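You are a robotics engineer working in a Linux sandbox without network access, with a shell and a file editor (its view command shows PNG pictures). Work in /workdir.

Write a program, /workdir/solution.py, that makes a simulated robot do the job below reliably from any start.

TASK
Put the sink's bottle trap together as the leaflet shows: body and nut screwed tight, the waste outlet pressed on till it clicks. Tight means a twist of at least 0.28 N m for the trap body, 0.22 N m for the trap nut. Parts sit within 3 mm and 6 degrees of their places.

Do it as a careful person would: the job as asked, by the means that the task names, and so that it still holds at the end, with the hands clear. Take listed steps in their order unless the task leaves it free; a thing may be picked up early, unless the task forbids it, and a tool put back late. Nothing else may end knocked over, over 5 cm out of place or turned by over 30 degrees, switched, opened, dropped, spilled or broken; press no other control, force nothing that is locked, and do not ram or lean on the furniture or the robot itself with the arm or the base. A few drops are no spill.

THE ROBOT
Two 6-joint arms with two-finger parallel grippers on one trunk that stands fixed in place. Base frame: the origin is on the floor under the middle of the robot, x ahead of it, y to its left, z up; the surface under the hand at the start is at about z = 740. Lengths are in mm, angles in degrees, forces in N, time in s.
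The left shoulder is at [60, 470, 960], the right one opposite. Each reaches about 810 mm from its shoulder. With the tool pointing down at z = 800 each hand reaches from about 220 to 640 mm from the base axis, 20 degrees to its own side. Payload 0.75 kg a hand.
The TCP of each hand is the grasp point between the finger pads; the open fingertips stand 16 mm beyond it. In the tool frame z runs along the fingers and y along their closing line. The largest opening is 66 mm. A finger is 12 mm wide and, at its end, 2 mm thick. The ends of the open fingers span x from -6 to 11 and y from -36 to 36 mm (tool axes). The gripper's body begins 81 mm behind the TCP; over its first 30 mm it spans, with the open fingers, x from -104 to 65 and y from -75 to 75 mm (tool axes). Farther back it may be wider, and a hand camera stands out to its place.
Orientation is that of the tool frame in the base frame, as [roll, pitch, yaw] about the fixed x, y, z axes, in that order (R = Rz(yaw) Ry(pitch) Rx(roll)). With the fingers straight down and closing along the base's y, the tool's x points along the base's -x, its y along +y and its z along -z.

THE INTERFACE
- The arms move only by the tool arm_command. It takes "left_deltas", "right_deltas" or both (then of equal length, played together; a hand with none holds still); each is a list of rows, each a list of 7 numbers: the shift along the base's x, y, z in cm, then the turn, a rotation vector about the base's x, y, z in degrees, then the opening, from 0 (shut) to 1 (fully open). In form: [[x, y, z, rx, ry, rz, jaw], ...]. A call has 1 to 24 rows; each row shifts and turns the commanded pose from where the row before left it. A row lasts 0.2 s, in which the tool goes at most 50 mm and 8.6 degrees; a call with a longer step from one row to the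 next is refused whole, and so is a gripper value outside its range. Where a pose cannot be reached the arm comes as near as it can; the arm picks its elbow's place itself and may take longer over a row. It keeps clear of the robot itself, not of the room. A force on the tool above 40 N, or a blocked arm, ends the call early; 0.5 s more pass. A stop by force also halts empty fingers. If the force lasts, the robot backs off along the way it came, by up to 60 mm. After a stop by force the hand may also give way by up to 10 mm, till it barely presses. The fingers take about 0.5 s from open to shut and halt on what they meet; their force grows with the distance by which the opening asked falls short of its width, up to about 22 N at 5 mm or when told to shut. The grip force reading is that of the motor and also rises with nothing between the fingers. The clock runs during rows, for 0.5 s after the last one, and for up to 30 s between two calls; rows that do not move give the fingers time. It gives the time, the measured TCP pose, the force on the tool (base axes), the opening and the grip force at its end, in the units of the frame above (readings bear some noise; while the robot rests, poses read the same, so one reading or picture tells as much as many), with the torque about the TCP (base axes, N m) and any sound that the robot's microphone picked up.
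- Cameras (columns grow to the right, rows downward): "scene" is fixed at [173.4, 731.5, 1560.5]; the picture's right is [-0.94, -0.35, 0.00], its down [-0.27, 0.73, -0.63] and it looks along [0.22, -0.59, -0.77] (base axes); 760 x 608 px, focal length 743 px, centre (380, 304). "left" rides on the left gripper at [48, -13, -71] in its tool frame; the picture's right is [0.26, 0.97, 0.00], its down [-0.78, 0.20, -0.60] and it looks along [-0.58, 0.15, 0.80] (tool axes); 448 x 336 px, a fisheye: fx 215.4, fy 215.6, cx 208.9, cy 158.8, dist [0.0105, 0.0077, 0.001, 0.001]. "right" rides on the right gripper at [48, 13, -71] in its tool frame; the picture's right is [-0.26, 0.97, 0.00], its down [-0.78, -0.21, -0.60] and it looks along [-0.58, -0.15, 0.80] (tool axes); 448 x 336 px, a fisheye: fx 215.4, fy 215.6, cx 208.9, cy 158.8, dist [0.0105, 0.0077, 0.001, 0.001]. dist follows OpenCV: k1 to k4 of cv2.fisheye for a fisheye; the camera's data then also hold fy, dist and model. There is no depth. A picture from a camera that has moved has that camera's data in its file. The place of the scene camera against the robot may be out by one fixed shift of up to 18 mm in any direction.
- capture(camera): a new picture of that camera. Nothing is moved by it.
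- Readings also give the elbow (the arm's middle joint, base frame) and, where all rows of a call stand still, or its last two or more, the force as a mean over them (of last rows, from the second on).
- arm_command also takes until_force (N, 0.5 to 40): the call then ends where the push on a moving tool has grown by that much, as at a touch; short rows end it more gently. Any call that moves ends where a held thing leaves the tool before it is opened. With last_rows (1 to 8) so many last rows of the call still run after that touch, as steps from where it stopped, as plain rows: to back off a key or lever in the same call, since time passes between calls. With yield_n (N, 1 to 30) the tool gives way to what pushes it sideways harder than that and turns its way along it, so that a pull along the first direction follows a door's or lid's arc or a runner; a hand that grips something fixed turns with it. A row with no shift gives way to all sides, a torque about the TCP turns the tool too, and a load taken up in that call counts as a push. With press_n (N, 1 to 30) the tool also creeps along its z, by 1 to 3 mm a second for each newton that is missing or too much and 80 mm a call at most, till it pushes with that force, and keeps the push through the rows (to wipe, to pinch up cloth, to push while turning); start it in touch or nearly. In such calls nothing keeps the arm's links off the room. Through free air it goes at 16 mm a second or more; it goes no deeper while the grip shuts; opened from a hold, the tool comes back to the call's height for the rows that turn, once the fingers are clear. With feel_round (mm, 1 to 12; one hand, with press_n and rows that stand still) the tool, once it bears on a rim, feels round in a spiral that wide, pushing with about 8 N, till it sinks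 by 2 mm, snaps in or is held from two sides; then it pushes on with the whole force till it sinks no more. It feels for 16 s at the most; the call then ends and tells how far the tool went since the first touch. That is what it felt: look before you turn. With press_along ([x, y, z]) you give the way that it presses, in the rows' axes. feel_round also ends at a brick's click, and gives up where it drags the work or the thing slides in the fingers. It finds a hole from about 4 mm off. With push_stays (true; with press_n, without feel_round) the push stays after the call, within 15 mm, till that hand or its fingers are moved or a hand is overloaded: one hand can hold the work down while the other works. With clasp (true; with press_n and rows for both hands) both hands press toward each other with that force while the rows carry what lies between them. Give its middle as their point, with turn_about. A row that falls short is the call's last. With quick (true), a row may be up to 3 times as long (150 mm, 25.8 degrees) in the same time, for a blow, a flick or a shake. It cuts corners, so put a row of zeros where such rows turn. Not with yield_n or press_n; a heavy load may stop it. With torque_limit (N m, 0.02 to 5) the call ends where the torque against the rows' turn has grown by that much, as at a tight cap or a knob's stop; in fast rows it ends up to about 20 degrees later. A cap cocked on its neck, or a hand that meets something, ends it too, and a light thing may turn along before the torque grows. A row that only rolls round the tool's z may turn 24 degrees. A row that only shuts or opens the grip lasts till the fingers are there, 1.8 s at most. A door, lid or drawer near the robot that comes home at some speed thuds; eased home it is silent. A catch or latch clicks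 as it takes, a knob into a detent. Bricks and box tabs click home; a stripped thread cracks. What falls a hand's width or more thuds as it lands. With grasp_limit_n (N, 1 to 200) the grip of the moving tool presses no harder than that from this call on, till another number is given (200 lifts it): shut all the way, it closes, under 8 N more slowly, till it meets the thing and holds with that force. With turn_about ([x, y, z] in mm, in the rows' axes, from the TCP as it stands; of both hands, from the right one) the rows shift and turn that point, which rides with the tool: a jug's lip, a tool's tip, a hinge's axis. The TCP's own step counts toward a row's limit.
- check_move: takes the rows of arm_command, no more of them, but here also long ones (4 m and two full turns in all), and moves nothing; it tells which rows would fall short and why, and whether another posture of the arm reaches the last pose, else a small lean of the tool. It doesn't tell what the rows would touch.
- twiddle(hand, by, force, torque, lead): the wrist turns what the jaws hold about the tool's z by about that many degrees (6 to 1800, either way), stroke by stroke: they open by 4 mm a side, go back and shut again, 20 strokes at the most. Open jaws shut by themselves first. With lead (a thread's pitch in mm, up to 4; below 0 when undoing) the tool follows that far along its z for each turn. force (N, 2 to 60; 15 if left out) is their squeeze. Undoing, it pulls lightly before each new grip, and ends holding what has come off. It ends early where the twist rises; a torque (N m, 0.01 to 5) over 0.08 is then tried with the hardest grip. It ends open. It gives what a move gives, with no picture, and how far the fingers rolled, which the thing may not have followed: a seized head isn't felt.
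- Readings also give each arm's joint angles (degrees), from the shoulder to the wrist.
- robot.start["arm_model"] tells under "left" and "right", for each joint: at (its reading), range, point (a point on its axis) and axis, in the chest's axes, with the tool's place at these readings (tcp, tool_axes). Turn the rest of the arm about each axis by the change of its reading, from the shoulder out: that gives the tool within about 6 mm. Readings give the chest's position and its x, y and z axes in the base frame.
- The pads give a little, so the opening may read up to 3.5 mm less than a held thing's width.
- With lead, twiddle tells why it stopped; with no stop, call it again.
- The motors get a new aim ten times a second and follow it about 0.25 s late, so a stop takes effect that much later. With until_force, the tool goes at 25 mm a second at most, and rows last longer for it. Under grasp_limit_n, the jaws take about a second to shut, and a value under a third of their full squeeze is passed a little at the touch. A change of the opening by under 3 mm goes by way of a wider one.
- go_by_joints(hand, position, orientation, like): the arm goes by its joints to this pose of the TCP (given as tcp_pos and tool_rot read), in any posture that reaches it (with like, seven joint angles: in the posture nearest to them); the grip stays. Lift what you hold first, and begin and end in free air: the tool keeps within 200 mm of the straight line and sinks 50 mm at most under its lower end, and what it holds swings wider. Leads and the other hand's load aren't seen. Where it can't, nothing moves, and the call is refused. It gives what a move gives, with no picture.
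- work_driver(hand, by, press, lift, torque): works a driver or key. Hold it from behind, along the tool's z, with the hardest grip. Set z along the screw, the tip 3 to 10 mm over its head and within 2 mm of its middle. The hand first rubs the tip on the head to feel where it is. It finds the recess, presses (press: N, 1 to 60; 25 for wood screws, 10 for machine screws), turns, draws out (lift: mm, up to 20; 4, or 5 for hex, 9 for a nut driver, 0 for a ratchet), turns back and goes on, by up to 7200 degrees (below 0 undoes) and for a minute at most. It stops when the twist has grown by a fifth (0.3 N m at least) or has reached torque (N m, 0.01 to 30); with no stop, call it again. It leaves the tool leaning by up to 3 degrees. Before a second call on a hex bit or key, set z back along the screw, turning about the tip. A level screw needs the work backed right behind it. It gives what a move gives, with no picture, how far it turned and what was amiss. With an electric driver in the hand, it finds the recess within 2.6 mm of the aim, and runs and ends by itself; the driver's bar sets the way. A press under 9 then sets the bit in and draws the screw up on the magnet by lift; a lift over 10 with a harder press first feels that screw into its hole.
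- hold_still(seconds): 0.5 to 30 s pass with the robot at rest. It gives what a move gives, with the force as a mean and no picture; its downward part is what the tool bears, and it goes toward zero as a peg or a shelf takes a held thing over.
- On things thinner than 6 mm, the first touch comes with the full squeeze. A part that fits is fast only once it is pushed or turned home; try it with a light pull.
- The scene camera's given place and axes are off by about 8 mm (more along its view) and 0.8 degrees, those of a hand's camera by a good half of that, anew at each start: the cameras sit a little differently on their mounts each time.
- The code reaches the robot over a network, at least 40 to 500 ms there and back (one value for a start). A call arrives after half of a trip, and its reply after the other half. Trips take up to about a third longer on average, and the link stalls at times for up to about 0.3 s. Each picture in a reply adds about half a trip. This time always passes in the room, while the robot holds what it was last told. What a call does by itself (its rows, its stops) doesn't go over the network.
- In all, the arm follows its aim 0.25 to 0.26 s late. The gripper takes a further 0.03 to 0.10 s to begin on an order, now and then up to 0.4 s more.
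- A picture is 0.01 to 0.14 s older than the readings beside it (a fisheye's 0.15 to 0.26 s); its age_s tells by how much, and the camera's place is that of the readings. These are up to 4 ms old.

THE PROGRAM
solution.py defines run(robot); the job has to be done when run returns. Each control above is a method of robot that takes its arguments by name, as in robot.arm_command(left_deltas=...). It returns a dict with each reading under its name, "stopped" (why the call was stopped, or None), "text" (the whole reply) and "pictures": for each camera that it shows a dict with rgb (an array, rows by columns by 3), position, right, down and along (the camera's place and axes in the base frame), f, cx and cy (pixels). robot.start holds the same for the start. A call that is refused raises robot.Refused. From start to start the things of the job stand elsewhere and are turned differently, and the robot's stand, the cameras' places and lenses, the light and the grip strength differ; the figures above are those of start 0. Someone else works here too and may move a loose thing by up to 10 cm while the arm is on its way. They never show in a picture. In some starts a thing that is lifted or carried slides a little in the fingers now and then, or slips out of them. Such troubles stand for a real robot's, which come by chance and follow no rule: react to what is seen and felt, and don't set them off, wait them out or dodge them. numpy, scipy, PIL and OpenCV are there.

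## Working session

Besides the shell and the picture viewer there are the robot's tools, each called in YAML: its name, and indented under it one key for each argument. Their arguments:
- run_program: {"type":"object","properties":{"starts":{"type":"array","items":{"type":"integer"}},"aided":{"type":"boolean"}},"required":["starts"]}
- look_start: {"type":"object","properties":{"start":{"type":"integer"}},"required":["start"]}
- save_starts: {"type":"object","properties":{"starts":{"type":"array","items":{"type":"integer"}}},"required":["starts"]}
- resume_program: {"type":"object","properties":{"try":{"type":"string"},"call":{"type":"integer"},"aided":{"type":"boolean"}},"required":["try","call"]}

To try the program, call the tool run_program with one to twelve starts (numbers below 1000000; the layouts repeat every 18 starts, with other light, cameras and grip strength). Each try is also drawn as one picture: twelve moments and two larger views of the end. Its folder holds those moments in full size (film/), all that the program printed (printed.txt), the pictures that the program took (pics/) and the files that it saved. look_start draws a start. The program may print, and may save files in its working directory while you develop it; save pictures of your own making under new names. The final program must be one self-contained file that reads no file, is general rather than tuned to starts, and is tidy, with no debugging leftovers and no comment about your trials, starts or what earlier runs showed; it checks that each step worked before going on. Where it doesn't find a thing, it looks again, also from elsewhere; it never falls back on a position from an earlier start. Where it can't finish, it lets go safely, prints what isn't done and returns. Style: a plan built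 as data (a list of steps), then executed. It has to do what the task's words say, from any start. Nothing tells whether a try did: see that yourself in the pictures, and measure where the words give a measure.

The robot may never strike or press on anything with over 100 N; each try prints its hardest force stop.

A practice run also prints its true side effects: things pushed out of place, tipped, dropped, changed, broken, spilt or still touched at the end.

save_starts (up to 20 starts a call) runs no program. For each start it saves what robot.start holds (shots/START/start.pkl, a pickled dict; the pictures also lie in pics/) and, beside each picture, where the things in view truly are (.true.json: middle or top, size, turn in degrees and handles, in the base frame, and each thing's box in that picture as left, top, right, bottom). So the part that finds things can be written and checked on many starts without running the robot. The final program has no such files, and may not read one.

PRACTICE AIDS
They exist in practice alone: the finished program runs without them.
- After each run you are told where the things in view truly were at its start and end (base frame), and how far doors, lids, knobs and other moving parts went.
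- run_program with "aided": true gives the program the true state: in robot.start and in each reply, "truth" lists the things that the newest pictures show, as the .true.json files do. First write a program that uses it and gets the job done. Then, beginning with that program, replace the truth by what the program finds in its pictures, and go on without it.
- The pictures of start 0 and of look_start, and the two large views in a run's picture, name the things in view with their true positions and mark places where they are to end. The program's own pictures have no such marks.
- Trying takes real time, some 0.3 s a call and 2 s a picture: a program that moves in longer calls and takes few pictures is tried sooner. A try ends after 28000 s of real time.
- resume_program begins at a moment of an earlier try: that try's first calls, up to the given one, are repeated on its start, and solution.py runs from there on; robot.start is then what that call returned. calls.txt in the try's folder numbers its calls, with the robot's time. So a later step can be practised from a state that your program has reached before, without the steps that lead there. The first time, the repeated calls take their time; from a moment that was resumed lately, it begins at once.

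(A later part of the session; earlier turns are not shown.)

```bash
cd /workdir && cat src/70_assembly.py
```

```text
# ---------------------------------------------------------------- putting the trap together

SCREWING_REACH = 562.0
CREEP = 7.0  # Allowed for the stack creeping away from the arm that screws.
STROKE, STROKE_LEAD = 320.0, 2.7
SIDE_TILT, SIDE_HEIGHT, SIDE_POINT = 74.0, 33.0, np.array([2.5, 0.0, 7.0])
SIDE_WAY = ((100, 115), (60, 20), (36, 4), (0, 0))


def side_pose(arm, foot, back=0.0, up=0.0):
    """The tool pose that holds the cup from the side, or one on the way there."""
    heading = arm.heading_to(foot)
    point = foot + apply(turn(z=heading), (-back, 0, SIDE_HEIGHT + up))
    return tool_pose(point, heading, SIDE_TILT) @ shift(*-SIDE_POINT)


def lift_for_holder(holder, foot, obstacles):
    """How far the stack has to be lifted off this foot for that hand to get at the cup."""
    for lift in range(26, 135, 12):
        poses = [side_pose(holder, foot + lift * UP, *stage) for stage in SIDE_WAY]
        if all(holder.slack(pose) > 0 and holder.joints_for(pose)[4] < -10
               and clearance(pose, MAX_OPENING, obstacles) > 11 for pose in poses):
            return lift
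    return np.inf


def rolled(arm):
    """How far the hand is turned clockwise from facing away from its shoulder."""
    return wrap(arm.heading_to(arm.pose[:3, 3]) + 90 - bearing(arm.pose[:, 1]))


class Fitter(Handler):
    """The steps of the job. Each can be tried again after clear_hands."""

    def choose_site(self, cup):
        """A level place with room round it where one hand can screw while the other holds."""
        bench, arms = self.bench, self.rig.arms
        spots = bench.level_spots(46)
        reach = np.array([arm.reach_to(spots) for arm in arms])
        near, far = np.sort(reach, 0)
        usable = (spots[:, 0] >= 350) & (near < SCREWING_REACH - 8) & (near > 330) & (far < 760)
        if bench.stack:
            usable &= self.nearest_arm(bench.stack.pose[:3, 3]).reach_to(spots) < SCREWING_REACH
        spots, reach = spots[usable], reach[:, usable]
        cost = np.maximum(reach - 540, 0).sum(0) / 45 + (spots[:, 0] < 365) * 0.5
        cost += np.maximum(90 - bench.inland(spots), 0) / 25
        if "body" in bench.parts:
            cost += 2.0 * (self.nearest_arm(bench.parts["body"].pose[:3, 3]).reach_to(spots) > SCREWING_REACH)
        for thing in bench.things(cup):
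            gap = norm(spots[:, None, :2] - thing.skin()[:, :2], axis=2).min(1)
            cost += (np.maximum(100 - gap, 0) / 25) ** 2 + 50 * (gap < 48)
        obstacles, options = bench.obstacles(cup), []
        for k in np.argsort(cost)[:120:2]:
            options.append((cost[k] + lift_for_holder(arms[reach[:, k].argmax()], spots[k], obstacles) / 30, k))
        if min(options, default=(np.inf,))[0] > 50:
            raise Failed("there is no room on the table to work in")
        #D say('site', spots[min(options)[1]], 'cost %.1f %.1f' % (cost[min(options)[1]], min(options)[0]), 'reach', reach[:, min(options)[1]])
        best = spots[min(options)[1]]
        return best - apply(turn(z=self.nearest_arm(best).heading_to(best)), (CREEP, 0, 0))

    def stand_cup(self):
        """Stands the cup where both hands can work on it."""
        bench = self.bench
        site = self.choose_site(bench.parts.get("cup"))
        arm, heading = self.fetch("cup", site, 20)
        self.set_down(arm, "cup", self.carrying_pose(arm, site, heading) @ arm.grip)
        if "cup" in bench.lost or norm(bench.parts["cup"].pose[:2, 3] - site[:2]) > 15:
            raise Failed("the cup doesn't stand where it was put")
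        bench.stack = Stack(bench.parts.pop("cup").pose, site)

    def sight_stack(self, arm, views, reach, depth, turned=False):
        """Corrects the stack's pose, off by up to reach sideways and depth in height, from one more picture."""
        stack, view = self.bench.stack, self.rig.look(arm)
        if arm.load:
            self.sight_load(view)
        before = stack.pose
        if not views:
            stack.pose = upright(stack.pose, stack.top)
            locate(view, stack, stack.top, reach, depth)
            stack.pose = upright(stack.pose, stack.top)
        else:
            shifts = grid((reach, 0.8), (reach, 0.8), (depth, 2))
            score = search(view, stack, shifts) - 0.001 * norm(shifts, axis=1)
            stack.pose = shift(*shifts[score.argmax()]) @ stack.pose
        if turned and "body" in stack.seats:
            find_spout([*views, view], stack)
        fit([*views, view], [stack],
            [(stack, stack.pose @ shift(z=stack.top), [0.4, 0.4, 4, 3, 3, min(depth, 1)])]
            + [(earlier, earlier.pose, [0.08, 0.08, 0.1, 0.15, 0.15, 0.15]) for earlier in views])
        views.append(view)
        #D say('  stack moved', on_axis(stack.pose, stack.top) - on_axis(before, stack.top), err('cup', stack.pose), 'q', *['%.2f/%d' % agreement(v, stack) for v in views], *(['rel', self.offset_of_load(arm), rel(self, arm)] if arm.load else [])); pic('stack', view, [stack, *view.around])
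        stack.astray = len(views) == 1 and agreement(view, stack)[0] < 0.43
        if stack.astray:
            stack.pose = before
            raise Failed("the stack is not where it was")

    def find_stack(self):
        """Looks for the stack round its last place."""
        stack = self.bench.stack
        last = self.bench.floor_at(stack.pose[:3, 3])
        stack.pose = shift(*last)
        shifts, score = grid((130, 2), (130, 2), (0, 1)), np.zeros((131, 131))
        for view in self.look_at(last + stack.top * UP):
            score += cv2.dilate(search(view, stack, shifts, span=2).reshape(score.shape), np.ones((3, 3)))
        stack.pose = shift(*self.bench.floor_at(last + shifts[score.argmax()]))
        #D say('  stack found', stack.pose[:3, 3], score.max(), err('cup', stack.pose))
        self.inspect_stack()
        stack.in_the_way |= norm(stack.pose[:2, 3] - last[:2]) > 25

    def move_stack(self):
        """Carries the stack to a place with more room."""
        stack = self.bench.stack
        stack.in_the_way = False
        site, name = self.choose_site(stack), max(stack.fastened, key=stack.seats.get)
        arm, _ = self.inspect_stack()
        self.lift_stack(arm, name, PARTS[name].grip, 20)
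        self.travel(arm, self.carrying_pose(arm, site + 20 * UP, arm.heading_to(site)))
        stack.site = site
        self.check_hold(arm, name)
        self.lower_stack(arm)

    def get_ready(self):
        """Sees to a stack that has gone astray or stands in the way."""
        stack = self.bench and self.bench.stack
        if stack and stack.astray:
            self.find_stack()
        if stack and stack.in_the_way:
            self.move_stack()

    def inspect_stack(self):
        """Brings the hand that screws over the stack and looks at it from all sides; gives that arm and its views."""
        stack, views = self.bench.stack, []
        arm = self.nearest_arm(stack.pose[:3, 3])
        self.park(self.rig.other(arm))
        arm.opening = MAX_OPENING
        for roll in (120, 0, -120):
            self.travel(arm, arm.within_reach(self.axis_pose(arm, stack.top + 14, roll)))
            self.sight_stack(arm, views, 2 if views else 14, 1 if views else 6, turned=True)
        return arm, views

    def offset_of_load(self, arm):
        """Where the load's foot is from the stack's foot, with z along the stack."""
        stack = self.bench.stack
        return apply(turn(*swing(stack.pose[:3, 2], UP)), (arm.pose @ arm.grip - stack.pose)[:3, 3])

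    def sits(self, name, views):
        """Whether one of these pictures bears out the part at its seat, and the stack better with it than without."""
        stack, bare = self.bench.stack, copy(self.bench.stack)
        bare.seat(name, None)
        evidence = [agreement(view, stack.part(name), [stack])[0]
                    + 2 * (agreement(view, stack)[0] - agreement(view, bare)[0]) for view in views]
        #D say('  sits', name, *['%.2f' % s for s in evidence], tr(name, 'cup'))
        return max(evidence) > (0.42 if PARTS[name].ring[3] == STEEL else 0.6)

    def fell_on(self, name, seat):
        """Whether a part that was lost near the stack has come to rest at its seat."""
        stack = self.bench.stack
        if name in self.bench.lost and norm(self.bench.lost[name] - stack.pose[:3, 3]) < 30:
            stack.seat(name, seat)
            try:
                if self.sits(name, self.inspect_stack()[1]):
                    del self.bench.lost[name]
            finally:
                stack.seat(name, None if name in self.bench.lost else seat)
        return name in stack.seats

    def put_on(self, name, rim, seat, tilts=TILTS):
        """Fetches a part, leads its foot past a rim and lowers it onto its seat; gives the arm, still holding."""
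        stack = self.bench.stack
        arm, heading = self.fetch(name, on_axis(stack.pose, seat), stack.top - seat + 22, tilts)
        views, drift = [], np.zeros(3)

        def at(height):
            return self.carrying_pose(arm, on_axis(stack.pose, height) - drift, heading, stack.pose[:3, 2])

        def height():
            return self.offset_of_load(arm)[2]

        ahead = apply(turn(z=heading), (PARTS[name].ahead, 0, 0))
        self.travel(arm, arm.within_reach(shift(*ahead) @ at(stack.top + 24)))
        self.check_hold(arm, name)
        self.sight_stack(arm, views, 14, 6)
        if rim < stack.top - 5:
            arm.line(at(stack.top + 10), 8)
            self.sight_stack(arm, views, 2, 1)
            arm.settle(at(stack.top + 8), arm.grip[:3, 3], 1.5)
        for _ in range(8):
            arm.line(arm.swung_up(at(rim - 1), arm.grip[:3, 3], 14), 6)
            self.sight_stack(arm, views, 2 if views else 8, 1)
            arm.sink(height() - rim - 6)
            arm.settle(at(rim - 1), arm.grip[:3, 3], 1.0, gap=5)
            self.sight_stack(arm, views, 0, 1)
            arm.settle(at(rim - 1), arm.grip[:3, 3], 0.6, gap=5)
            #D say('  hover', self.offset_of_load(arm))
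            arm.sink(height() - rim + 6)
            #D say('  entered', self.offset_of_load(arm), 'rim', rim, 'F', arm.force)
            if height() < max(rim - 3.5, seat + 2):
                break
            if arm.force[2] < 6:
                arm.sink(3)
            #D say('  AGAIN', self.offset_of_load(arm), 'F', arm.force); pic('again', self.rig.look(arm), [stack])
            if height() < rim - 3.5:
                break
            views, drift = [], np.clip(0.25 * self.offset_of_load(arm), -0.7, 0.7) * (1, 1, 0)
        else:
            raise Failed(f"the {name} doesn't go on")
        if height() > seat + 14:
            arm.line(at(seat + 9), 4, learn=False)
            #D say('  down', self.offset_of_load(arm), 'F', arm.force)
        for _ in range(3):
            if height() > seat + 3:
                arm.settle(at(seat), arm.grip[:3, 3], 1.5, gap=height() - seat)
            self.touch_down(arm, min(height() - seat, 10))
            #D say('  seated', self.offset_of_load(arm), 'F', arm.force, tr(name, 'cup'))
            if height() < seat + 3.5:
                stack.seat(name, seat)
                del self.bench.parts[name]
                arm.load = None
                return arm
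        raise Failed(f"the {name} doesn't go down to its seat")

    def leave_stack(self, arm, name):
        """Lets go of a part on the stack and looks whether it stays at its seat."""
        stack, views = self.bench.stack, []
        self.let_go(arm, PARTS[name].width + 16, self.depth_in_stack(arm))
        arm.set_jaws(MAX_OPENING)
        self.sight_stack(arm, views, 10, 0.5)
        if not self.sits(name, views):
            stack.seat(name, None)
            self.bench.lose(name, stack.pose[:3, 3])
            raise Failed(f"the {name} is not seen at its seat")

    def depth_in_stack(self, arm):
        """How far the hand has to rise for its fingers and its load to be clear of the stack."""
        stack = self.bench.stack
        lowest = min([apply(arm.pose, TIPS)] + ([(arm.pose @ arm.grip)[:3, 3]] if arm.load else []), key=lambda p: p[2])
        if stack is None or norm(lowest[:2] - stack.pose[:2, 3]) > 70:
            return 0.0
        return max(on_axis(stack.pose, stack.top + 14)[2] - lowest[2], 0)

    def insert(self, name, rim, seat):
        """Lays a loose part on the stack."""
        if not self.fell_on(name, seat):
            self.leave_stack(self.put_on(name, rim, seat), name)

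    def press_on(self, name, rim, rest, seat):
        """Sets a part on the stack and presses it, harder and harder, till it clicks."""
        stack = self.bench.stack
        self.rig.clicked &= name not in self.bench.parts
        arm = self.take_over(name) if self.fell_on(name, rest) else self.put_on(name, rim, rest)
        for force in (8, 12, 17, 24):
            arm.press(force)
            #D say('  pressed', force, self.rig.clicked, arm.force, tr(name, 'pipe', 'cup'))
            if self.rig.clicked:
                stack.seat(name, seat)
                stack.fastened.add(name)
                return self.leave_stack(arm, name)
        raise Failed(f"the {name} doesn't click")

    def axis_pose(self, arm, height, roll, point=ON_AXIS):
        """The tool along the stack's axis with a point of its fingers at this height and the wrist rolled that far."""
        stack = self.bench.stack
        return (shift(*on_axis(stack.pose, height)) @ turn(*swing(UP, stack.pose[:3, 2]))
                @ tool_pose((0, 0, 0), arm.heading_to(stack.pose[:3, 3]) - roll) @ shift(*-point))

    def grip_from_above(self, arm, name, height, point=ON_AXIS):
        """Grips a part of the stack this high over its own foot."""
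        height += self.bench.stack.seats[name]
        arm.line(self.axis_pose(arm, height + 0.5, rolled(arm), point), 6)
        arm.settle(self.axis_pose(arm, height, rolled(arm), point), point, 1.1)
        arm.set_jaws(0)
        #D say('  gripped', name, arm.width, 'miss', apply(inv(arm.pose), on_axis(self.bench.stack.pose, height)) - point)
        if arm.width < PARTS[name].width - 3.5:
            raise Failed(f"the {name} is not in the fingers")

    def take_over(self, name):
        """Grips a part of the stack along its axis; gives the arm."""
        arm, _ = self.inspect_stack()
        arm.roll(-STROKE / 2 - rolled(arm))
        self.grip_from_above(arm, name, PARTS[name].grip)
        return arm

    def screw_on(self, name, rim, rest, seat, tilts):
        """Sets a part on its thread and turns it down."""
        arm = None if self.fell_on(name, rest) else self.put_on(name, rim, rest, tilts)
        if arm and arm.pose[2, 2] > -0.997:
            self.leave_stack(arm, name)
            arm = None
        self.run_down(arm or self.take_over(name), name, seat)

    def run_down(self, arm, name, seat):
        """Turns the gripped part, stroke by stroke, till it sinks no more; pressing keeps the cup from turning."""
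        stack = self.bench.stack
        for stroke in range(9):
            if stroke:
                self.grip_from_above(arm, name, PARTS[name].grip)
            arm.press(14)
            before = arm.pose[2, 3]
            arm.roll(STROKE / 2 - rolled(arm))
            drop = np.clip(before - arm.pose[2, 3], 0, STROKE_LEAD)
            #D say('  stroke drop %.1f' % (before - arm.pose[2, 3]), 'F', arm.force, 'Mz', arm.moment[2], 'w', arm.width, tr(name, 'cup'))
            stack.seat(name, max(seat, stack.seats[name] - drop))
            self.let_go(arm, MAX_OPENING, 0)
            stack.pose = shift(*(apply(arm.pose, ON_AXIS) - stack.pose[:3, 3])[:2]) @ upright(stack.pose)
            if drop < 1.5 and stack.seats[name] < seat + (2.5 if stroke > 4 else 0.5):
                stack.seat(name, seat)
                stack.fastened.add(name)
                return self.rise(arm, self.depth_in_stack(arm))
            arm.roll(-STROKE / 2 - rolled(arm))
            self.sight_stack(arm, [], 4, 0.3, turned=True)
        raise Failed(f"the {name} doesn't run down its thread")

    def lift_stack(self, arm, name, height, lift):
        """Lifts the stack by a fastened part, with the fingers clear of the spout."""
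        stack = self.bench.stack
        facing = arm.heading_to(stack.pose[:3, 3]) + 180
        arm.roll(np.clip(wrap(facing - bearing(stack.pose[:, 0])), -168, 168) - rolled(arm))
        self.sight_stack(arm, [], 2, 0.5)
        self.grip_from_above(arm, name, height, TIPS)
        arm.load, arm.grip, arm.span = stack, inv(arm.pose) @ stack.pose, arm.width
        self.rise(arm, lift, 6)
        self.check_hold(arm, name)

    def lower_stack(self, arm):
        """Stands the lifted stack on its site; if it has slipped to a narrower part, looks how low it hangs."""
        stack = self.bench.stack
        if abs(arm.width - arm.span) > 3.5:
            stack.pose = arm.pose @ arm.grip @ shift(z=-30)
            locate(self.rig.look(arm), stack, stack.top, 5, 30)
            #D say('  slid', (stack.pose - arm.pose @ arm.grip)[:3, 3], tr('cup', 'nut', 'pipe'), stack.pose[:3, 3]); pic('slid', self.rig.look(arm), [stack])
            arm.grip, arm.span = inv(arm.pose) @ stack.pose, arm.width
        for height in (18, 6):
            arm.line(shift(*stack.site + height * UP - (arm.pose @ arm.grip)[:3, 3]) @ arm.pose, 5)
        self.touch_down(arm, 5)
        self.let_go(arm, MAX_OPENING, stack.top + 14 - apply(inv(arm.grip), TIPS)[2])
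        self.sight_stack(arm, [], 8, 6)

    def tighten(self, name, height, twist):
        """Lifts the stack by a screwed part and twists that against the other hand, which holds the cup."""
        stack = self.bench.stack
        if name not in stack.fastened:
            self.run_down(self.take_over(name), name, stack.seats[name])
        arm, views = self.inspect_stack()
        holder, foot = self.rig.other(arm), stack.pose[:3, 3].copy()
        self.check_places(views, side_pose(holder, foot, 100)[:3, 3], 200)
        lift = lift_for_holder(holder, self.bench.floor_at(foot), self.bench.obstacles(stack))
        #D say('  lift', lift, 'spout', err('body', stack.pose @ shift(z=56)))
        if lift == np.inf:
            stack.in_the_way = True
            raise Failed("there is no room to hold the cup")
        self.park(holder)
        self.travel(arm, self.axis_pose(arm, stack.top + 14, -120))
        self.lift_stack(arm, name, height, lift)
        arm.roll(wrap(arm.heading_to(foot) + 180 - holder.heading_to(foot)) - 20 - rolled(arm))
        arm.roll(8)
        friction = arm.moment[2]
        stack.pose = arm.pose @ arm.grip
        self.hold_cup(holder)
        reached = self.twist(arm, friction, twist + 0.13)
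        #D self.rig.look(holder); say('  twisted %.2f' % reached, tr(name, 'body', 'cup'))
        self.release_cup(holder)
        self.lower_stack(arm)
        if reached < twist / 2:
            stack.fastened.remove(name)
        if reached < twist + 0.03:
            raise Failed(f"the {name} is not tight")

    @staticmethod
    def twist(arm, friction, goal):
        """Twists up to a torque, or till the fingers slip; gives the greatest torque beyond the wrist's friction."""
        torques, width = [], arm.width
        for _ in range(25):
            arm.roll(2.5)
            torques.append(arm.moment[2] - friction)
            #D h = arm.rig.other(arm); say('   twist Mz %.2f fr %.2f lag %.2f' % (arm.moment[2], friction, arm.aim[5] - arm.joints[5]), 'holder', h.moment[2], arm.width, h.width)
            slipping = max(torques) > goal / 2 and np.argmax(torques) < len(torques) - 2
            if torques[-1] >= goal or slipping or arm.width < width - 0.8:
                break
        arm.ease()
        return max(torques)

    def hold_cup(self, arm):
        stack, views = self.bench.stack, []
        arm.opening, arm.span = MAX_OPENING, PARTS["cup"].width
        self.travel(arm, side_pose(arm, stack.pose[:3, 3], *SIDE_WAY[0]))
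        for stage in SIDE_WAY[1:-1]:
            arm.line(side_pose(arm, stack.pose[:3, 3], *stage), 12)
            self.check_hold(self.rig.other(arm), "stack")
            self.sight_stack(arm, views, 3 if views else 14, 2 if views else 14)
        arm.settle(side_pose(arm, stack.pose[:3, 3], *SIDE_WAY[-2]), SIDE_POINT, 1.5)
        arm.line(side_pose(arm, stack.pose[:3, 3]), 6)
        arm.settle(side_pose(arm, stack.pose[:3, 3]), SIDE_POINT, 1.2)
        arm.set_jaws(0)
        #D say('  holder', arm.width, arm.force)
        self.check_hold(arm, "cup")

    def release_cup(self, arm):
        foot = self.bench.stack.pose[:3, 3]
        self.let_go(arm, MAX_OPENING, 0)
        for stage in SIDE_WAY[1::-1]:
            arm.line(side_pose(arm, foot, *stage), 10)
        self.park(arm)

    def clear_hands(self):
        """Gets both hands empty and out of the way, whatever they were at."""
        for arm in sorted(self.rig.arms, key=lambda arm: -arm.pose[2, 2]):
            if arm.pose[2, 2] > -0.5:
                self.release_cup(arm)
            elif arm.load:
                self.put_back(arm)
            else:
                self.let_go(arm, max(arm.opening, arm.width + 16), self.depth_in_stack(arm) if self.bench else 0)
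            self.park(arm)

    def put_back(self, arm):
        """Puts the load back where it was taken from, or notes where the hand lost it."""
        bench, held = self.bench, 5 < arm.width < MAX_OPENING - 3
        name = next((name for name, thing in bench.parts.items() if thing is arm.load), None)
        if not name and held:
            self.lower_stack(arm)
        elif not name:
            self.let_go(arm, MAX_OPENING, bench.stack.top + 14 - apply(inv(arm.grip), TIPS)[2])
            bench.stack.pose, bench.stack.astray = upright(bench.stack.pose), True
        elif held:
            self.rise(arm, self.depth_in_stack(arm), 5)
            self.set_down(arm, name, arm.origin)
        else:
            bench.lose(name, apply(arm.pose, TIPS))
            self.let_go(arm, MAX_OPENING, self.depth_in_stack(arm))
```

```bash
cd /workdir && cat src/60_handling.py src/90_plan.py
```

```text
# ---------------------------------------------------------------- looking, picking up and carrying

# Tool poses (x, y, z, heading, tilt) from which the left hand's camera covers its share of the table.
LOOKOUTS = [(430, 440, 960, -100, -20), (490, 420, 960, -70, -20), (380, 150, 940, -90, 5), (350, 110, 950, -50, 10),
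            (310, 50, 960, 90, -25), (410, 100, 950, 100, -25), (450, 260, 960, 30, -15), (340, 230, 950, -20, -20)]
MIRROR_Y = 80
TILTS = (0, 8, 16, 24, 31)
LEAST_GAP, GOOD_GAP = 7.0, 25.0
ON_PAD = np.array([2.5, 0.0, 11.0])
# height: where on the part's axis it is held; pad: the point of the tool that goes there; width: the part's there;
# bank: how far the hand leans to the side.
Grasp = namedtuple("Grasp", "arm height pad width tilt heading bank", defaults=[0])


def standing_grasp(arm, name, tilt, heading):
    height = PARTS[name].grip + (6 * np.sin(np.radians(tilt)) if name == "washer" else 0)
    return Grasp(arm, height, ON_AXIS if name in ("body", "nut") else TIPS, PARTS[name].width, tilt, heading)


def holding_pose(grasp, pose):
    """The tool pose that holds a part with this pose."""
    return tool_pose(on_axis(pose, grasp.height), grasp.heading, grasp.tilt, grasp.bank) @ shift(*-grasp.pad)


def opening_for(width):
    return np.clip(width + 18, 45, MAX_OPENING)


def cheapest_first(options):
    """The possible choices among (cost, choice) pairs."""
    return [choice for cost, choice in sorted(options, key=lambda option: option[0]) if cost < np.inf]


def upright(pose, height=0.0):
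    """The pose stood upright about the point at this height on its axis."""
    return nudged(pose, np.r_[swing(pose[:3, 2], UP), 0, 0, 0], on_axis(pose, height))


class Handler:
    """Finds parts and moves them about without touching anything else."""

    def __init__(self, robot):
        self.rig = Rig(robot)
        self.bench = None
        self.least_gap, self.tried = LEAST_GAP, []

    def nearest_arm(self, point):
        return min(self.rig.arms, key=lambda arm: arm.reach_to(point))

    def obstacles(self, arm, but=None):
        other_hand = apply(self.rig.other(arm).pose, HAND_POINTS)
        return np.vstack([self.bench.obstacles(but), other_hand]) if self.bench else other_hand

    def travel(self, arm, goal):
        """Moves through free air to a pose, no higher than the things on the table demand."""
        obstacles = self.obstacles(arm, arm.load)
        load = Thing(arm.load.solids, arm.grip).skin() if arm.load else None
        lowest = TIPS[None] if load is None else load

        def gap(tool):
            return min(clearance(tool, arm.width if arm.load else arm.opening, obstacles, load),
                       apply(tool, lowest)[:, 2].min() - TABLE)

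        ends = [(pose, gap(pose)) for pose in (arm.pose, goal)]
        options, least = [], min(arm.pose[2, 3], goal[2, 3])
        if self.bench and norm((goal - arm.pose)[:2, 3]) > 60:
            least = max(least, self.bench.skyline(arm.load) + 15 + goal[2, 3] - apply(goal, lowest)[:, 2].min())
        for level in least + np.arange(0, 300, 20):
            up, down = ([arm.joints_for(arm.within_reach(shift(z=z) @ pose))
                         for z in np.arange(level - pose[2, 3], 3, -60)] for pose, _ in ends)
            corners = np.clip([arm.joints, *up[::-1], *down, arm.joints_for(goal)], JOINT_LOW - 3, JOINT_HIGH + 3)
            path = [q for a, b in zip(corners, corners[1:])
                    for q in np.linspace(a, b, int(np.abs((b - a) / (3, 3, 4, 7, 5, 7)).max()) + 2)[1:]]
            spare = min(gap(tool) - min(GOOD_GAP, *(g - 4 + 0.25 * norm((tool - pose)[:3, 3]) for pose, g in ends))
                        for tool in (arm.forward(q + arm.offset) for q in path))
            options.append((spare, path))
            if spare >= 0 or level > 1060:
                break
        #D say('  travel', arm.side, goal[:3, 3], 'level %.0f' % level, 'spare %.0f' % max(o[0] for o in options), 'ends %.0f %.0f' % (ends[0][1], ends[1][1]))
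        if max(spare for spare, _ in options) < 2.5 - GOOD_GAP:
            raise Failed(f"the {arm.side} hand has no free way")
        arm.follow(best_of(options))

    def park(self, arm):
        rest = tool_pose((300, 380 * np.sign(arm.shoulder[1]), 1000), 0, -15)
        if norm((arm.pose - rest)[:3, 3]) > 25:
            self.travel(arm, rest)
        if arm.adrift:
            arm.restate_aim()

    def look_round(self, arm):
        """Pictures of this arm's share of the table."""
        self.park(self.rig.other(arm))
        arm.opening, views = MAX_OPENING, []
        for x, y, z, heading, tilt in LOOKOUTS:
            side = np.sign(arm.shoulder[1])
            pose = tool_pose((x, MIRROR_Y + side * (y - MIRROR_Y), z), side * heading, tilt)
            while clearance(pose, MAX_OPENING, self.obstacles(arm)) < GOOD_GAP and pose[2, 3] < 1060:
                pose = arm.within_reach(shift(z=20) @ pose)
            self.travel(arm, pose)
            views.append(self.rig.look(arm))
        self.park(arm)
        return views + [self.rig.look(arm)]

    def look_at(self, point):
        """Pictures of one place, from three sides."""
        arm = self.nearest_arm(point)
        self.park(self.rig.other(arm))
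        arm.opening, views = MAX_OPENING, []
        for turned in (-50, 0, 50):
            for height in (120, 170, 270):
                pose = arm.within_reach(tool_pose(point, arm.heading_to(point) + turned) @ shift(70, 0, -height))
                if clearance(pose, MAX_OPENING, self.obstacles(arm)) >= GOOD_GAP and arm.inverse(pose)[4] > 15:
                    if arm.slack(pose) > 0 and arm.allows([pose]):
                        self.travel(arm, pose)
                        views.append(self.rig.look(arm))
                    break
        return views

    def survey(self):
        """Calibrates the arms on what their cameras show, and maps the table."""
        views = [view for arm in self.rig.arms for view in self.look_round(arm)]
        seen = plain_sightings(views)
        if any(sum(view.arm is arm for view, _, _ in seen) < 4 for arm in self.rig.arms):
            raise Failed("too few parts are in view")
        calibrate(self.rig.arms, views, seen)
        #D say('offsets', [(a.offset, sum(v.arm is a for v, _, _ in seen)) for a in self.rig.arms])
        self.bench = Bench(views)
        self.bench.find_standing(views)
        for name in SEARCH_ORDER:
            if name not in self.bench.parts and not self.find_part(name, views):
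                raise Failed(f"the {name} can't be seen")

    def find_part(self, name, views):
        """Looks closely at the places where these pictures may show a part; tells whether it is at one of them."""
        bench, tried = self.bench, []
        standing = bench.standing_places(views, name)[:3]
        for place in ([foot for sure, foot in standing if sure > 0.6] + bench.strange_places(views)
                      + [foot for sure, foot in standing if sure > 0.42]):
            if all(norm(place - other) > 20 for other in tried):
                tried.append(place)
                close = self.look_at(place)
                sure, pose = recognise(close, name, bench.floor_at(place), bench.things()) if close else (0, None)
                if sure > 0.55:
                    bench.parts[name] = Thing(solids_of(name), pose)
                    bench.lost.pop(name, None)
                    return True
        return False

    def find_again(self, name):
        """Looks for a lost part, first round its last place, then all over the table."""
        near = self.look_at(self.bench.lost[name])
        if not (near and self.find_part(name, near)
                or self.find_part(name, [view for arm in self.rig.arms for view in self.look_round(arm)])):
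            raise Failed(f"the {name} can't be seen")

    def check_places(self, views, point, radius):
        """Makes sure that the loose parts round a point still stand where they were seen."""
        for name, thing in list(self.bench.parts.items()):
            foot = np.r_[thing.pose[:2, 3], TABLE]
            #D if norm(foot - point) < radius: say('  place', name, np.round([100 * sighting(view, name, foot)[0] for view in views]), err(name, foot))
            if norm(foot - point) < radius and all(sighting(view, name, foot)[0] < 0.55 for view in views):
                self.bench.lose(name, foot)
                self.find_again(name)

    def sight_part(self, arm, name, reach, depth):
        """Corrects a loose part's pose from a close picture; tells whether the part was there."""
        view, known = self.rig.look(arm), self.bench.parts[name]
        thing, height = Thing(known.solids, known.pose), PARTS[name].ring[2]
        share = locate(view, thing, height, reach, depth, self.bench.things(known)) * has_colour(view, name, thing)
        #D say('  sight', name, 'moved', on_axis(thing.pose, height) - on_axis(known.pose, height), err(name, thing.pose), 'q %.2f %d' % (share, agreement(view, thing)[1])); pic(name, view, [thing])
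        if share > (0.42 if PARTS[name].ring[3] == STEEL else 0.5):
            known.pose = thing.pose
        else:
            self.bench.lose(name, known.pose[:3, 3])
        return name in self.bench.parts

    def effort(self, arm, low, rise, width, obstacles):
        """The cost of bringing the open hand down to a pose, straight for the last rise; inf if it can't be done."""
        high, opening = shift(z=rise) @ low, opening_for(width)
        q, raised = arm.joints_for(low), arm.joints_for(high)
        if min(arm.slack(low), arm.slack(high)) <= 0 or min(abs(q[4]), np.sign(q[4]) * raised[4]) < 13:
            return np.inf
        between = np.array([(-2, -opening / 2, 0), (8, opening / 2, 16)])
        gap = min(clearance(arm.within_reach(shift(z=z) @ low), opening, obstacles, between) for z in range(0, 160, 25))
        if gap < self.least_gap:
            return np.inf
        repeats = sum(norm((pose - low)[:3, 3]) < 30 and norm(turn_of(inv(pose) @ low)) < 20 for pose in self.tried)
        return (abs(q[5]) / 70 + max(0, GOOD_GAP - gap) ** 2 / 60 + max(0, 42 - raised[2]) / 12 + (q[4] < 0)
                + 0.5 * repeats ** 2)

    def goal_headings(self, name, goal, rise, tilts):
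        """For each arm and tilt that can lower the part onto a goal by rise: (cost, heading) of the best way."""
        obstacles = self.bench.obstacles(self.bench.parts[name])
        obstacles, found = obstacles[norm(obstacles[:, :2] - goal[:2], axis=1) > 35], {}
        for arm, tilt in product(self.rig.arms, tilts):
            ways = [standing_grasp(arm, name, tilt, arm.heading_to(goal) + turned) for turned in range(-60, 61, 20)]
            found[arm, tilt] = min((self.effort(arm, holding_pose(way, shift(*goal)), rise, way.width, obstacles),
                                    way.heading) for way in ways)
        return {key: best for key, best in found.items() if best[0] < np.inf}

    def grasps(self, name, foot, goals):
        """(grasp, heading at the goal) of the ways, best first, to take a part from this foot to one of these goals."""
        bench, options = self.bench, []
        obstacles, clear = bench.obstacles(bench.parts[name]), SHAPES[name][0].height - PARTS[name].grip + 25
        for (arm, tilt), (cost, goal_heading) in goals.items():
            headings = arm.heading_to(foot) + np.arange(-160, 161, 16)
            if name == "seal" and foot[2] > bench.floor_at(foot)[2] + 6:
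                sticks = bench.tray_headings[int(bench.tray[cell_of(foot)]) - 1]
                headings = headings[np.abs(wrap(2 * (headings - sticks))) < 50]
            if name == "body":
                headings = headings[np.abs(wrap(headings - bearing(bench.parts[name].pose[:, 0]))) < 115]
            for grasp in (standing_grasp(arm, name, tilt, heading) for heading in headings):
                take = self.effort(arm, holding_pose(grasp, shift(*foot)), clear, grasp.width, obstacles)
                options.append((take + cost + tilt / 10, (grasp, goal_heading)))
        #D say('  grasps', np.round(sorted(o[0] for o in options)[:1], 1))
        return cheapest_first(options)

    def allowed(self, grasp, pose):
        """Whether the robot would let a hand down to this grasp, with some room to spare toward its body."""
        arm, low = grasp.arm, holding_pose(grasp, pose)
        self.park(self.rig.other(arm))
        return arm.allows([arm.within_reach(shift(z=150) @ low), shift(z=40) @ low, low, shift(x=-6) @ low])

    def pick(self, name, grasp):
        """Picks a part up; tells whether it still was where the grasp was planned."""
        arm, thing = grasp.arm, self.bench.parts[name]
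        clear = thing.skin()[:, 2].max() - apply(holding_pose(grasp, thing.pose), TIPS)[2]

        def above(gap):
            return shift(z=gap) @ holding_pose(grasp, thing.pose)

        #D say('  grasp', name, arm.side, 'tilt %d heading %.0f bank %d' % grasp[-3:], tr(name))
        self.tried.append(above(0))
        self.park(self.rig.other(arm))
        arm.opening = MAX_OPENING
        self.travel(arm, above(clear + 25))
        if not self.sight_part(arm, name, 16, 6):
            return False
        arm.opening = opening_for(grasp.width)
        arm.line(above(clear + 8), 8)
        arm.settle(above(clear + 8), within=1.5)
        if not self.sight_part(arm, name, 4, 2):
            return False
        arm.line(above(1), 5)
        arm.settle(above(0))
        arm.set_jaws(0)
        #D say('  shut', name, arm.width, 'miss', (arm.pose - above(0))[:3, 3], 'F', arm.force)
        arm.load, arm.grip, arm.span, arm.origin = thing, inv(arm.pose) @ thing.pose, grasp.width, thing.pose
        arm.grip[1, 3] -= on_axis(arm.grip, grasp.height)[1]
        self.check_hold(arm, name)
        arm.line(above(15), 5)
        self.check_hold(arm, name)
        return True

    @staticmethod
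    def check_hold(arm, name):
        if abs(arm.width - arm.span) > 3.5:
            raise Failed(f"the {name} is not in the fingers")

    def fetch(self, name, goal, rise, tilts=TILTS):
        """Gets a part into a hand that can lower it onto the goal by rise; gives that arm and its heading there."""
        for _ in range(8):
            if name in self.bench.lost:
                self.find_again(name)
            pose = self.bench.parts[name].pose
            if lean_of(pose) > 20:
                self.move_part(name, self.ways_to_stand_up(name))
                continue
            goals = self.goal_headings(name, goal, rise, tilts)
            way = next((way for way in self.grasps(name, pose[:3, 3], goals)[:15] if self.allowed(way[0], pose)), None)
            if not way:
                self.move_part(name, self.stopovers(name, goals))
            elif self.pick(name, way[0]):
                self.least_gap = LEAST_GAP
                return way[0].arm, way[1]
        raise Failed(f"the {name} could not be picked up")

    def move_part(self, name, ways):
        """Moves a part on the table in the first of these ways, (grasp, its new pose), that the robot allows."""
        pose, stack, last = self.bench.parts[name].pose, self.bench.stack, None
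        for grasp, goal in islice(ways, 60):
            if grasp is not last and self.allowed(grasp, pose):
                #D say('  move', name, 'to', goal[:3, 3], 'lean %.0f to %.0f' % (lean_of(pose), lean_of(goal)))
                if self.pick(name, grasp):
                    self.set_down(grasp.arm, name, goal)
                return
            last = grasp
        if stack and norm((pose - stack.pose)[:2, 3]) < 170:
            stack.in_the_way = True
        self.least_gap /= 2
        raise Failed(f"no hand can get at the {name}")

    def handy_spots(self, name):
        """Free spots for a part, those that both hands reach best first."""
        spots = self.bench.free_spots(name)
        reach = np.max([arm.reach_to(spots) for arm in self.rig.arms], 0)
        return spots[np.argsort(reach + 500 * (spots[:, 0] < 290))][:400:8]

    def stopovers(self, name, goals):
        """The ways to move a standing part to a spot from which it can be taken to one of these goals."""
        pose = upright(self.bench.parts[name].pose)
        for spot in self.handy_spots(name):
            ways = self.grasps(name, pose[:3, 3], self.goal_headings(name, spot, 20, TILTS))
            if ways and self.grasps(name, spot, goals):
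                for grasp, heading in ways[:15]:
                    yield grasp, nudged(pose, np.r_[0, 0, heading - grasp.heading, spot - pose[:3, 3]], pose[:3, 3])

    def ways_to_lay(self, name, pose, moves, count):
        """The ways to take a fallen part from this pose to free spots, up to count for each grasp.

        Each move is (the hand's heading from the part's axis, its tilt, the change of its tilt on the way).
        """
        thing, (height, width) = self.bench.parts[name], PARTS[name].waist
        obstacles, takes = self.bench.obstacles(thing), []
        banks = (0,) if name == "body" or lean_of(pose) > 100 else (0, -20, 20)
        for (angle, tilt, change), arm, bank in product(moves, self.rig.arms, banks):
            grasp = Grasp(arm, height, ON_PAD, width, tilt, bearing(pose[:, 2]) + angle, bank)
            cost = self.effort(arm, holding_pose(grasp, pose), 60, width, obstacles)
            takes.append((cost + abs(bank) / 5, (grasp, change)))
        for grasp, change in cheapest_first(takes):
            arm, grip, puts = grasp.arm, inv(holding_pose(grasp, pose)) @ pose, []
            for spot, heading in product(self.handy_spots(name), range(-180, 180, 30)):
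                laid = Thing(thing.solids, tool_pose(spot, arm.heading_to(spot) + heading, grasp.tilt + change) @ grip)
                laid.lay(spot)
                cost = self.effort(arm, laid.pose @ inv(grip), 40, width, obstacles)
                puts.append((cost + arm.reach_to(spot) / (300 if lean_of(laid.pose) < 20 else 40), laid.pose))
            for goal in cheapest_first(puts)[:count]:
                yield grasp, goal

    def quarter_turns(self, name, pose):
        """The ways to turn a part that has fallen into this pose a quarter toward upright."""
        lean = lean_of(pose)
        by, turned = lean if lean < 100 else 90, range(0, 360, 30) if lean > 160 else (0,)
        moves = [(angle, tilt, by) for angle, tilt in product(turned, (-45, -35, -20))]
        moves += [(angle + 180, tilt, -by) for angle, tilt in product(turned, (45, 55))]
        return self.ways_to_lay(name, pose, moves, 1)

    def ways_to_stand_up(self, name):
        """The quarter turns for a fallen part, then the ways to lay it where one can be made."""
        pose = self.bench.parts[name].pose
        yield from self.quarter_turns(name, pose)
        for grasp, goal in self.ways_to_lay(name, pose, product((0, 180), (-30, -15, 0, 15, 30, 45), (0,)), 24):
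            if any(self.quarter_turns(name, goal)):
                yield grasp, goal

    def sight_load(self, view):
        """Corrects how the held part sits in the fingers, in which it may have slid or tipped."""
        arm = view.arm
        thing, tips, others = arm.load, arm.pose @ shift(*TIPS), self.bench.things(arm.load)
        found = []
        for angles, slide, step in (((0,), 8, 0.5), (range(-40, 41, 5), 20, 1)):
            shifts = grid((6, step), (1, step), (slide, 2 * step)) @ tips[:3, :3].T
            options = []
            for angle in angles:
                thing.pose = tips @ turn(y=angle) @ shift(*-TIPS) @ arm.grip
                score = search(view, thing, shifts, others) - 0.004 * norm(shifts, axis=1)
                options.append((score.max(), shift(*shifts[score.argmax()]) @ thing.pose))
            thing.pose = best_of(options)
            fit([view], [thing], [(thing, tips, [1, 3, 3, 1.5, 0.6, 1.5])], others)
            found.append((agreement(view, thing, others)[0] - 0.1 * len(found), thing.pose))
            if found[0][0] > 0.67:
                break
        thing.pose = best_of(found)
        #D d = inv(arm.pose) @ thing.pose @ inv(arm.grip); say('  load', 'change', turn_of(d), apply(d, TIPS) - TIPS, 'q %.2f %d' % agreement(view, thing, others), 'w', arm.width)
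        arm.grip = inv(arm.pose) @ thing.pose
        view.around = [Thing(thing.solids, thing.pose)]

    @staticmethod
    def carrying_pose(arm, foot, heading, axis=UP):
        """The tool pose that stands the load at this foot along an axis."""
        to_tool = inv(arm.grip)
        return shift(*foot) @ turn(*swing(UP, axis)) @ turn(z=heading + 90 - bearing(to_tool[:, 1])) @ to_tool

    @staticmethod
    def touch_down(arm, depth):
        """Sinks by about this depth, till the load rests on something."""
        arm.sink(depth + 1)
        for _ in range(6):
            if arm.force[2] > 4.5:
                break
            arm.sink(2.5)

    def let_go(self, arm, opening, rise):
        arm.ease()
        if arm.load:
            arm.load.pose = arm.pose @ arm.grip
        arm.load = None
        arm.set_jaws(opening)
        self.rise(arm, rise)

    @staticmethod
    def rise(arm, height, step=10):
        if height > 0:
            arm.line(arm.within_reach(shift(z=height) @ arm.pose), step)

    def set_down(self, arm, name, pose):
        """Puts the held part on the table with this pose."""
        thing = arm.load
        self.tried.append(pose @ inv(arm.grip))
        self.travel(arm, arm.within_reach(shift(z=25) @ pose @ inv(arm.grip)))
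        self.sight_load(self.rig.look(arm))
        arm.line(arm.swung_up(pose @ inv(arm.grip), arm.grip[:3, 3], 7), 5)
        self.touch_down(arm, 5)
        self.let_go(arm, arm.width + 18, 0)
        thing.pose = shift(*(thing.pose - pose)[:3, 3]) @ pose
        self.rise(arm, thing.skin()[:, 2].max() + 20 - apply(arm.pose, TIPS)[2])
        arm.set_jaws(MAX_OPENING)
        self.sight_part(arm, name, 8, 4)
# ---------------------------------------------------------------- the plan

# Heights are those of the part's foot over the cup's: where it meets the rim, rests at first and sits in the end.
Step = namedtuple("Step", "title action details")
PLAN = [
    Step("find the parts", Fitter.survey, {}),
    Step("stand the cup ready", Fitter.stand_cup, {}),
    Step("lay the seal on the cup", Fitter.insert, dict(name="seal", rim=66, seat=52)),
    Step("screw the body on", Fitter.screw_on, dict(name="body", rim=66, rest=64.5, seat=56, tilts=(0,))),
    Step("tighten the body", Fitter.tighten, dict(name="body", height=50, twist=0.28)),
    Step("put the pipe in", Fitter.insert, dict(name="pipe", rim=140, seat=96)),
    Step("slide the washer down the pipe", Fitter.insert, dict(name="washer", rim=196, seat=140)),
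    Step("screw the nut on", Fitter.screw_on, dict(name="nut", rim=175, rest=136.5, seat=129, tilts=TILTS)),
    Step("tighten the nut", Fitter.tighten, dict(name="nut", height=9, twist=0.22)),
    Step("press the outlet on", Fitter.press_on, dict(name="outlet", rim=196, rest=184, seat=180)),
    Step("put the sieve in", Fitter.insert, dict(name="sieve", rim=222, seat=200)),
]
ATTEMPTS = 6
# Pictures that show too little can also leave a computation without data.
TROUBLES = (Failed, ValueError, IndexError, cv2.error)


def clear_hands(fitter):
    for _ in range(ATTEMPTS):
        try:
            return fitter.clear_hands()
        except TROUBLES as trouble:
            print(f"While clearing the hands: {trouble}.")
            #D say('TROUBLE clearing', trouble)


def carry_out(fitter, step):
    """Tries a step till it has worked, with the hands cleared in between; tells whether it has."""
    for _ in range(ATTEMPTS):
        try:
            fitter.get_ready()
            step.action(fitter, **step.details)
            return True
        except TROUBLES as trouble:
            print(f"While trying to {step.title}: {trouble}.")
            #D say('TROUBLE', trouble); save(fitter, 'c%d' % S['calls'])
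            clear_hands(fitter)
    return False


def run(robot):
    fitter = Fitter(robot)
    for number, step in enumerate(PLAN):
        if not carry_out(fitter, step):
            print("Not done:", "; ".join(step.title for step in PLAN[number:]) + ".")
            return
    clear_hands(fitter)
    print("The bottle trap is put together.")
```

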